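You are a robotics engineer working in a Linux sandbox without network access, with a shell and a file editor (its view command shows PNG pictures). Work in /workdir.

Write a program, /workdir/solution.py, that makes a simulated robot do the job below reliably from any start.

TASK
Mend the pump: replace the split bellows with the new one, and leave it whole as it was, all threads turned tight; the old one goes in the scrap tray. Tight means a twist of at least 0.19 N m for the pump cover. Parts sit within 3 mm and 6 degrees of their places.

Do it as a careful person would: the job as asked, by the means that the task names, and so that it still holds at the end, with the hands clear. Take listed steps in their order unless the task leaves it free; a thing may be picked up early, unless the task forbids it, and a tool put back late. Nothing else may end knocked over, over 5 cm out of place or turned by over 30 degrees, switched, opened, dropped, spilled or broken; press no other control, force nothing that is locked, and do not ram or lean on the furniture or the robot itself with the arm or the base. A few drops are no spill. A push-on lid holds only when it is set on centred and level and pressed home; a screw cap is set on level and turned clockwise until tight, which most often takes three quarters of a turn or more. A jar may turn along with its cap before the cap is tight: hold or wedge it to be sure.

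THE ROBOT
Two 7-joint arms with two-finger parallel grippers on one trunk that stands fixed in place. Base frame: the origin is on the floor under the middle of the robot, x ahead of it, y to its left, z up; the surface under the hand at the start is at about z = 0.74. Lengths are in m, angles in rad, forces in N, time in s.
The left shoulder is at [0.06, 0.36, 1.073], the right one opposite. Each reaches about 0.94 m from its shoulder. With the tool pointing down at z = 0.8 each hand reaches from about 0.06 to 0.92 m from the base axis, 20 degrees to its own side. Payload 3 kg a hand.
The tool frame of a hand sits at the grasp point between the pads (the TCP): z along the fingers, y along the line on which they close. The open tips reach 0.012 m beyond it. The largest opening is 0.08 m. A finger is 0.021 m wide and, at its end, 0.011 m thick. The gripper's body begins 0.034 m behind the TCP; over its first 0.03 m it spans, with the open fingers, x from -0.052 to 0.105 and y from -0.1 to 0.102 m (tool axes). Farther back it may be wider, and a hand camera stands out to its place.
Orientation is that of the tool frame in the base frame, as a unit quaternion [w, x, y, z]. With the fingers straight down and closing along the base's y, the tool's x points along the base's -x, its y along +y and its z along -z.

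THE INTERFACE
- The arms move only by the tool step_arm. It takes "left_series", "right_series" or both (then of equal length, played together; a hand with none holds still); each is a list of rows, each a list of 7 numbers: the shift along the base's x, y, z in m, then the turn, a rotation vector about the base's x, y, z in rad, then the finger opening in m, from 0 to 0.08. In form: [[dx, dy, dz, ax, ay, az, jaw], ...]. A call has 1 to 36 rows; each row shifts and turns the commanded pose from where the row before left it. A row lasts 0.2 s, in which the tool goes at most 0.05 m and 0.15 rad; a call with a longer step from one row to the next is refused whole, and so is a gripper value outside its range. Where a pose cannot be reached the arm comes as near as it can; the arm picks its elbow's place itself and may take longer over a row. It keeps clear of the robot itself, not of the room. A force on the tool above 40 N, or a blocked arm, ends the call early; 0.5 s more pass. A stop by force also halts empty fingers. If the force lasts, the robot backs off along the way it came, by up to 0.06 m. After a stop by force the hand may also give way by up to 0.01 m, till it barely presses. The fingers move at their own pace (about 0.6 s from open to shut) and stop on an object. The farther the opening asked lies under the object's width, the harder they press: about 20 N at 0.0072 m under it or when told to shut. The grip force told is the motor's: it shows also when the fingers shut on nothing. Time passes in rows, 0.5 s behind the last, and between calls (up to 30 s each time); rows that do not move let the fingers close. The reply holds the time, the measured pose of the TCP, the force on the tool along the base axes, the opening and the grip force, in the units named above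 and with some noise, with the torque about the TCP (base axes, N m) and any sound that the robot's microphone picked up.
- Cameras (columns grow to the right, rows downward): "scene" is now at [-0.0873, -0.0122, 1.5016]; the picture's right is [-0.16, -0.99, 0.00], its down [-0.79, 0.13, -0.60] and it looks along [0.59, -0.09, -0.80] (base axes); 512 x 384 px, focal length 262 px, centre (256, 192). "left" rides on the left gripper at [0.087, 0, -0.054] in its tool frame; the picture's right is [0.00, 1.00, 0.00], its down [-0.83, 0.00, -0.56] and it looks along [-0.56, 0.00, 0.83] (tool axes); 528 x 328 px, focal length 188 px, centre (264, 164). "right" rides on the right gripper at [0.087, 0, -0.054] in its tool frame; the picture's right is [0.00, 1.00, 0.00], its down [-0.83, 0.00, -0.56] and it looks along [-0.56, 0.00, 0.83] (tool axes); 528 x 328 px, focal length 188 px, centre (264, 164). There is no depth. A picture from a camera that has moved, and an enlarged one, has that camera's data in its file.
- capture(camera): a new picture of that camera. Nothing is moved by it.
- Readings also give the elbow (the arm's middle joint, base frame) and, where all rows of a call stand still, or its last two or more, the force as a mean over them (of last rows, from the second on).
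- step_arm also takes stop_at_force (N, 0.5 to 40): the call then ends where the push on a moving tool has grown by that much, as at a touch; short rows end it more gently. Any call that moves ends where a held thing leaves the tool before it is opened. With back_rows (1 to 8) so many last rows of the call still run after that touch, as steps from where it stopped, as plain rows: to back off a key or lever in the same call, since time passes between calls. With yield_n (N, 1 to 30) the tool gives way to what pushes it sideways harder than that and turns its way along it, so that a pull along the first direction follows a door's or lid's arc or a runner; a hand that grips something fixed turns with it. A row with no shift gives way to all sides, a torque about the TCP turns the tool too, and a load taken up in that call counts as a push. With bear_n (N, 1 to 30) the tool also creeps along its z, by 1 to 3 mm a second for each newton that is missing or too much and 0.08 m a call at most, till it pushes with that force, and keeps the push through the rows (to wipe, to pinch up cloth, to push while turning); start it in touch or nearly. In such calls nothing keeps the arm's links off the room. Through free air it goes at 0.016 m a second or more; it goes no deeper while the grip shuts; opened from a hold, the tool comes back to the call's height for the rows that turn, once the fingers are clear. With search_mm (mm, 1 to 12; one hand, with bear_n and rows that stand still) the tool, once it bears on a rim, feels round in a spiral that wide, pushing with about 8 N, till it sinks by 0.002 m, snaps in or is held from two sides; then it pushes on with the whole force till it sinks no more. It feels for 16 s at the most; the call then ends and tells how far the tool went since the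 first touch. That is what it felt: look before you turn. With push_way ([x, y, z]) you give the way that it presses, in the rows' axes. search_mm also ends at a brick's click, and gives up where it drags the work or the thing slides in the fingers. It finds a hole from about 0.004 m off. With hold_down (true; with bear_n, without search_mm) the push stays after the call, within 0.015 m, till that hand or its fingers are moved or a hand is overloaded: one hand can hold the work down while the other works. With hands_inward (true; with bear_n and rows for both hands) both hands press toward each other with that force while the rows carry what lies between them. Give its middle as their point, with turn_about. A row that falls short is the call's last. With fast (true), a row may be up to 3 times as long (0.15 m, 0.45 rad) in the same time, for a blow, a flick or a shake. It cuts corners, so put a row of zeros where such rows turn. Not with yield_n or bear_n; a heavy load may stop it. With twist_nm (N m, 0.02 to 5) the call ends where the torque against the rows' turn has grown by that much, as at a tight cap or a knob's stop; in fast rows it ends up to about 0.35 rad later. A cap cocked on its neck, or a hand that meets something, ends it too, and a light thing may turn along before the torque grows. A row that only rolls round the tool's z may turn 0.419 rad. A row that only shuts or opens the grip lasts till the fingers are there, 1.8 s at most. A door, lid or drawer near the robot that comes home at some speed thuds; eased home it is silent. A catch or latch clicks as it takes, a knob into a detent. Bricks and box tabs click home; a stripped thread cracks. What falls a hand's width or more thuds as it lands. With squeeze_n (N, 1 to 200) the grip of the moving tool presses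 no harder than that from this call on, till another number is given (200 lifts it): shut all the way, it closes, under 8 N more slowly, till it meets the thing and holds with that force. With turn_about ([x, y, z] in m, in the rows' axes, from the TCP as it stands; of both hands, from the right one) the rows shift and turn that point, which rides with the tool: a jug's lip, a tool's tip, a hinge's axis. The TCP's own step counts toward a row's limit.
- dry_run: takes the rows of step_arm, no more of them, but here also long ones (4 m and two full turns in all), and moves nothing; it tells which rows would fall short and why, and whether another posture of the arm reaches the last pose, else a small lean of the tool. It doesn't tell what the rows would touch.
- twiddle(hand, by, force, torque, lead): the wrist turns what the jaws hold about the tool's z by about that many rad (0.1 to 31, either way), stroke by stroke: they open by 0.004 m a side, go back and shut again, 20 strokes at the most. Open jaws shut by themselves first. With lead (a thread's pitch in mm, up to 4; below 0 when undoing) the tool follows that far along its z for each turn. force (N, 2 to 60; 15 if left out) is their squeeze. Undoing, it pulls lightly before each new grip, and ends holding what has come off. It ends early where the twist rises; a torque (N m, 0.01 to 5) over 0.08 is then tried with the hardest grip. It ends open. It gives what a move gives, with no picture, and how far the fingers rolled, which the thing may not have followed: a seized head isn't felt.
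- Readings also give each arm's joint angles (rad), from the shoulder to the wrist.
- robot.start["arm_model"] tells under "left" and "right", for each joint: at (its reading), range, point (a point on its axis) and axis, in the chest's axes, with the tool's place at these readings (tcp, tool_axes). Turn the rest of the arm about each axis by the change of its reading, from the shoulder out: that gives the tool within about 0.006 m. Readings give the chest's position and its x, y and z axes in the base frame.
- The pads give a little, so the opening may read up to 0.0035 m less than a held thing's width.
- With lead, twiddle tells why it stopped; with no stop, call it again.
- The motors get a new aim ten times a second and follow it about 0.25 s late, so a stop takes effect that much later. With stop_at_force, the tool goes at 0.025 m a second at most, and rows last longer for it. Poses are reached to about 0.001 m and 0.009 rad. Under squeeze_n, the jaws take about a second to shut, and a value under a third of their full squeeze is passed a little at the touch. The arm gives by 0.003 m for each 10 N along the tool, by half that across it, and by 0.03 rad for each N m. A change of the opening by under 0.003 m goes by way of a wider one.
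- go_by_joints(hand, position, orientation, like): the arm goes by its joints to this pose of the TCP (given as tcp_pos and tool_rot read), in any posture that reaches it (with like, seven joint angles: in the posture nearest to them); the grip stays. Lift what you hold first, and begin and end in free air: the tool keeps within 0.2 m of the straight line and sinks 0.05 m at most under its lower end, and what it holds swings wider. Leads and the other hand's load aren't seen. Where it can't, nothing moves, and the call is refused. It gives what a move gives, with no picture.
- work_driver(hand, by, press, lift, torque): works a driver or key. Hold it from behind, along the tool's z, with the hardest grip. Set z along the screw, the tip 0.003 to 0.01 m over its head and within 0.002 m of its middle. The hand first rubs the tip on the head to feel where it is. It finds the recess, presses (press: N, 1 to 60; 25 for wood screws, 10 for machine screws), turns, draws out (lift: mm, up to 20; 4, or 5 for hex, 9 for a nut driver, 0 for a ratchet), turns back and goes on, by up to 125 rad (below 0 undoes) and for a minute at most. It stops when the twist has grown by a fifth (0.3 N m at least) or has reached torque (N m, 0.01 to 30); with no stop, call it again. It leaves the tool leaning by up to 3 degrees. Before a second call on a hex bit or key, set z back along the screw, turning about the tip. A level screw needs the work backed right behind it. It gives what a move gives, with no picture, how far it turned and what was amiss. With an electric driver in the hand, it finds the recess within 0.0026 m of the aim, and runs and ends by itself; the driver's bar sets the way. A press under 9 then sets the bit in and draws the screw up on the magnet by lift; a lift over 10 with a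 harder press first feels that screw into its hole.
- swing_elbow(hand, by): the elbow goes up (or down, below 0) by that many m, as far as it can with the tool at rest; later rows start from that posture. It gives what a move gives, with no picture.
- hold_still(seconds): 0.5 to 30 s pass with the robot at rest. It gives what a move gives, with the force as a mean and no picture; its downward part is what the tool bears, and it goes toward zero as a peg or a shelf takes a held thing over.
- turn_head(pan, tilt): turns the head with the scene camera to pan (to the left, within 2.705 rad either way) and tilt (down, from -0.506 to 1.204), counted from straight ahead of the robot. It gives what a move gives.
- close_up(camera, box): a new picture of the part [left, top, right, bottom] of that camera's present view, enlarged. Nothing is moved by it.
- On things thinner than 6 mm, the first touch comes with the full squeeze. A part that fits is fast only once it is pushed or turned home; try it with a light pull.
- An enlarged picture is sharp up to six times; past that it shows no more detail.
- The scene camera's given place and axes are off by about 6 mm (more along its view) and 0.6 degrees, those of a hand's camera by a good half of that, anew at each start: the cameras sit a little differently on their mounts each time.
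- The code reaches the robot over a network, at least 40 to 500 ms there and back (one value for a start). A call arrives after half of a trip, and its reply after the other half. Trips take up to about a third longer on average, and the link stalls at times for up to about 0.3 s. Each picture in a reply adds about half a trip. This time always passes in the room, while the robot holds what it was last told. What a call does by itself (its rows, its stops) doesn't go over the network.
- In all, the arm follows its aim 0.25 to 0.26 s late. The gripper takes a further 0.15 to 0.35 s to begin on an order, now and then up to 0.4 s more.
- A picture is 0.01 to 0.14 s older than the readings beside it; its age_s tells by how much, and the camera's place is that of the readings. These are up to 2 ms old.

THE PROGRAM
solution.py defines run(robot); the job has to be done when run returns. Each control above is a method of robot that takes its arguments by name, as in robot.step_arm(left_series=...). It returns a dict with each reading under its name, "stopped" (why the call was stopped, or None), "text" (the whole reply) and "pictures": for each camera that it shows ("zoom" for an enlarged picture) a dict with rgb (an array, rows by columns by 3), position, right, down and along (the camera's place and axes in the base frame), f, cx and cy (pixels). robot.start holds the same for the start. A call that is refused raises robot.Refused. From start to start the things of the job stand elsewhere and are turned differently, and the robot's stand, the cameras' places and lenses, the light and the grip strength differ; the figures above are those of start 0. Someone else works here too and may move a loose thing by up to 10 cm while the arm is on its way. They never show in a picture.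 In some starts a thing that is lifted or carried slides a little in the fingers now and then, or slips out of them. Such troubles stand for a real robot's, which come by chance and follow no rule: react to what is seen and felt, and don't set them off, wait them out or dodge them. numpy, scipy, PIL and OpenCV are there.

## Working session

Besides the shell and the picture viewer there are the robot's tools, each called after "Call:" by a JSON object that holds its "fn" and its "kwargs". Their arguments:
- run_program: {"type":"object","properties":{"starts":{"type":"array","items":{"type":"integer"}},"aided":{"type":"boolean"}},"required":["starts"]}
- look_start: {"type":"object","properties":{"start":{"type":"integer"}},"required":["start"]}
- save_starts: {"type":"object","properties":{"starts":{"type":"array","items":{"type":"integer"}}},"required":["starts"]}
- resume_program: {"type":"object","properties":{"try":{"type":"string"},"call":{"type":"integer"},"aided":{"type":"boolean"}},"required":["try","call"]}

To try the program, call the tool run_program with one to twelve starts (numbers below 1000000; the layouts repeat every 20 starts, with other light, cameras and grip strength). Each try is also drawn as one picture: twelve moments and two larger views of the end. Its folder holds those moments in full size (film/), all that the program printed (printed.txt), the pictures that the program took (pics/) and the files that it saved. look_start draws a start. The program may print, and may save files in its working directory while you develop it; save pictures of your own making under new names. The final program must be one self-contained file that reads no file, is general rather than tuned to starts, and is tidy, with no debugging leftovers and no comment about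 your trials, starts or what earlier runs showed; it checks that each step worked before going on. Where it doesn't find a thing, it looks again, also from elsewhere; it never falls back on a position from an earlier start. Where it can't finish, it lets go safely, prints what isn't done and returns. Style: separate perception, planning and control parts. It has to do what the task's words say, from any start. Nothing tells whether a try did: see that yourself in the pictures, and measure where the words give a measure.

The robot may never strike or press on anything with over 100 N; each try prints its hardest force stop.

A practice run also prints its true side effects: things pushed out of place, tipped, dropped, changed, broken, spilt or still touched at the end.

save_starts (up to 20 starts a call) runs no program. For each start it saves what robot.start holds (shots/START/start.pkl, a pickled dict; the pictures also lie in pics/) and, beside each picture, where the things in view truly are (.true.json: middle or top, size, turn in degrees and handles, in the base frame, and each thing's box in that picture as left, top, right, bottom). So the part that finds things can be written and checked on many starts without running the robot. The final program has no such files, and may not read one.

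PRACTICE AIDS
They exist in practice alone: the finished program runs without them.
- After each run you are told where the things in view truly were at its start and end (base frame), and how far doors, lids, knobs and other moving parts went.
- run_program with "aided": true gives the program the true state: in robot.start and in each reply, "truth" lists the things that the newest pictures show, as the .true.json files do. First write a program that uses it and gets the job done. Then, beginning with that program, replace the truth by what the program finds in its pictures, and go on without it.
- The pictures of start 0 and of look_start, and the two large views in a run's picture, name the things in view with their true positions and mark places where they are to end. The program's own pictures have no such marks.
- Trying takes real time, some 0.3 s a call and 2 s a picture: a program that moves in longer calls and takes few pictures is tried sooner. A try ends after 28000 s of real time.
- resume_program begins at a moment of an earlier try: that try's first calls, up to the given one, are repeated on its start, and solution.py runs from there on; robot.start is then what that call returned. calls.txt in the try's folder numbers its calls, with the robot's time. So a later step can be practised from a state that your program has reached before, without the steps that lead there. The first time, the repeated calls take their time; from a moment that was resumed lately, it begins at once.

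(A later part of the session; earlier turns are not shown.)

View /workdir/m2.png

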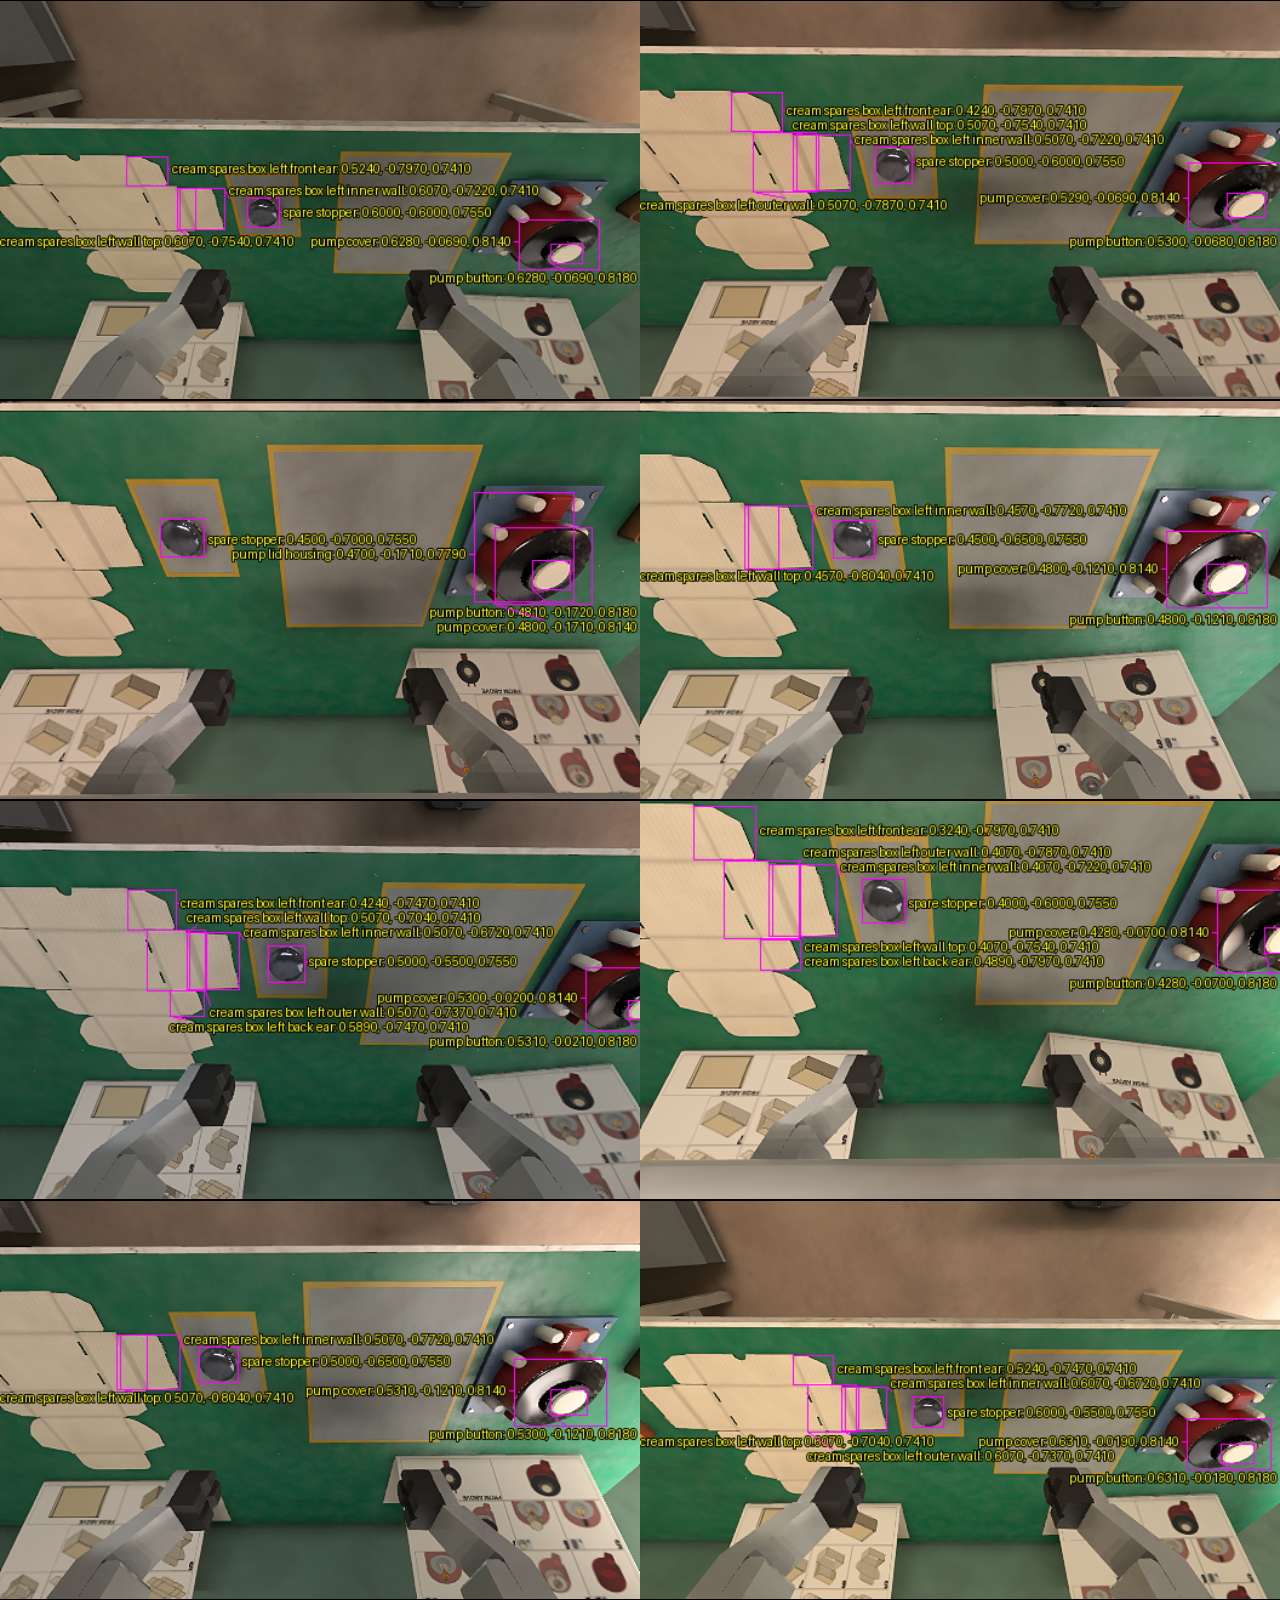

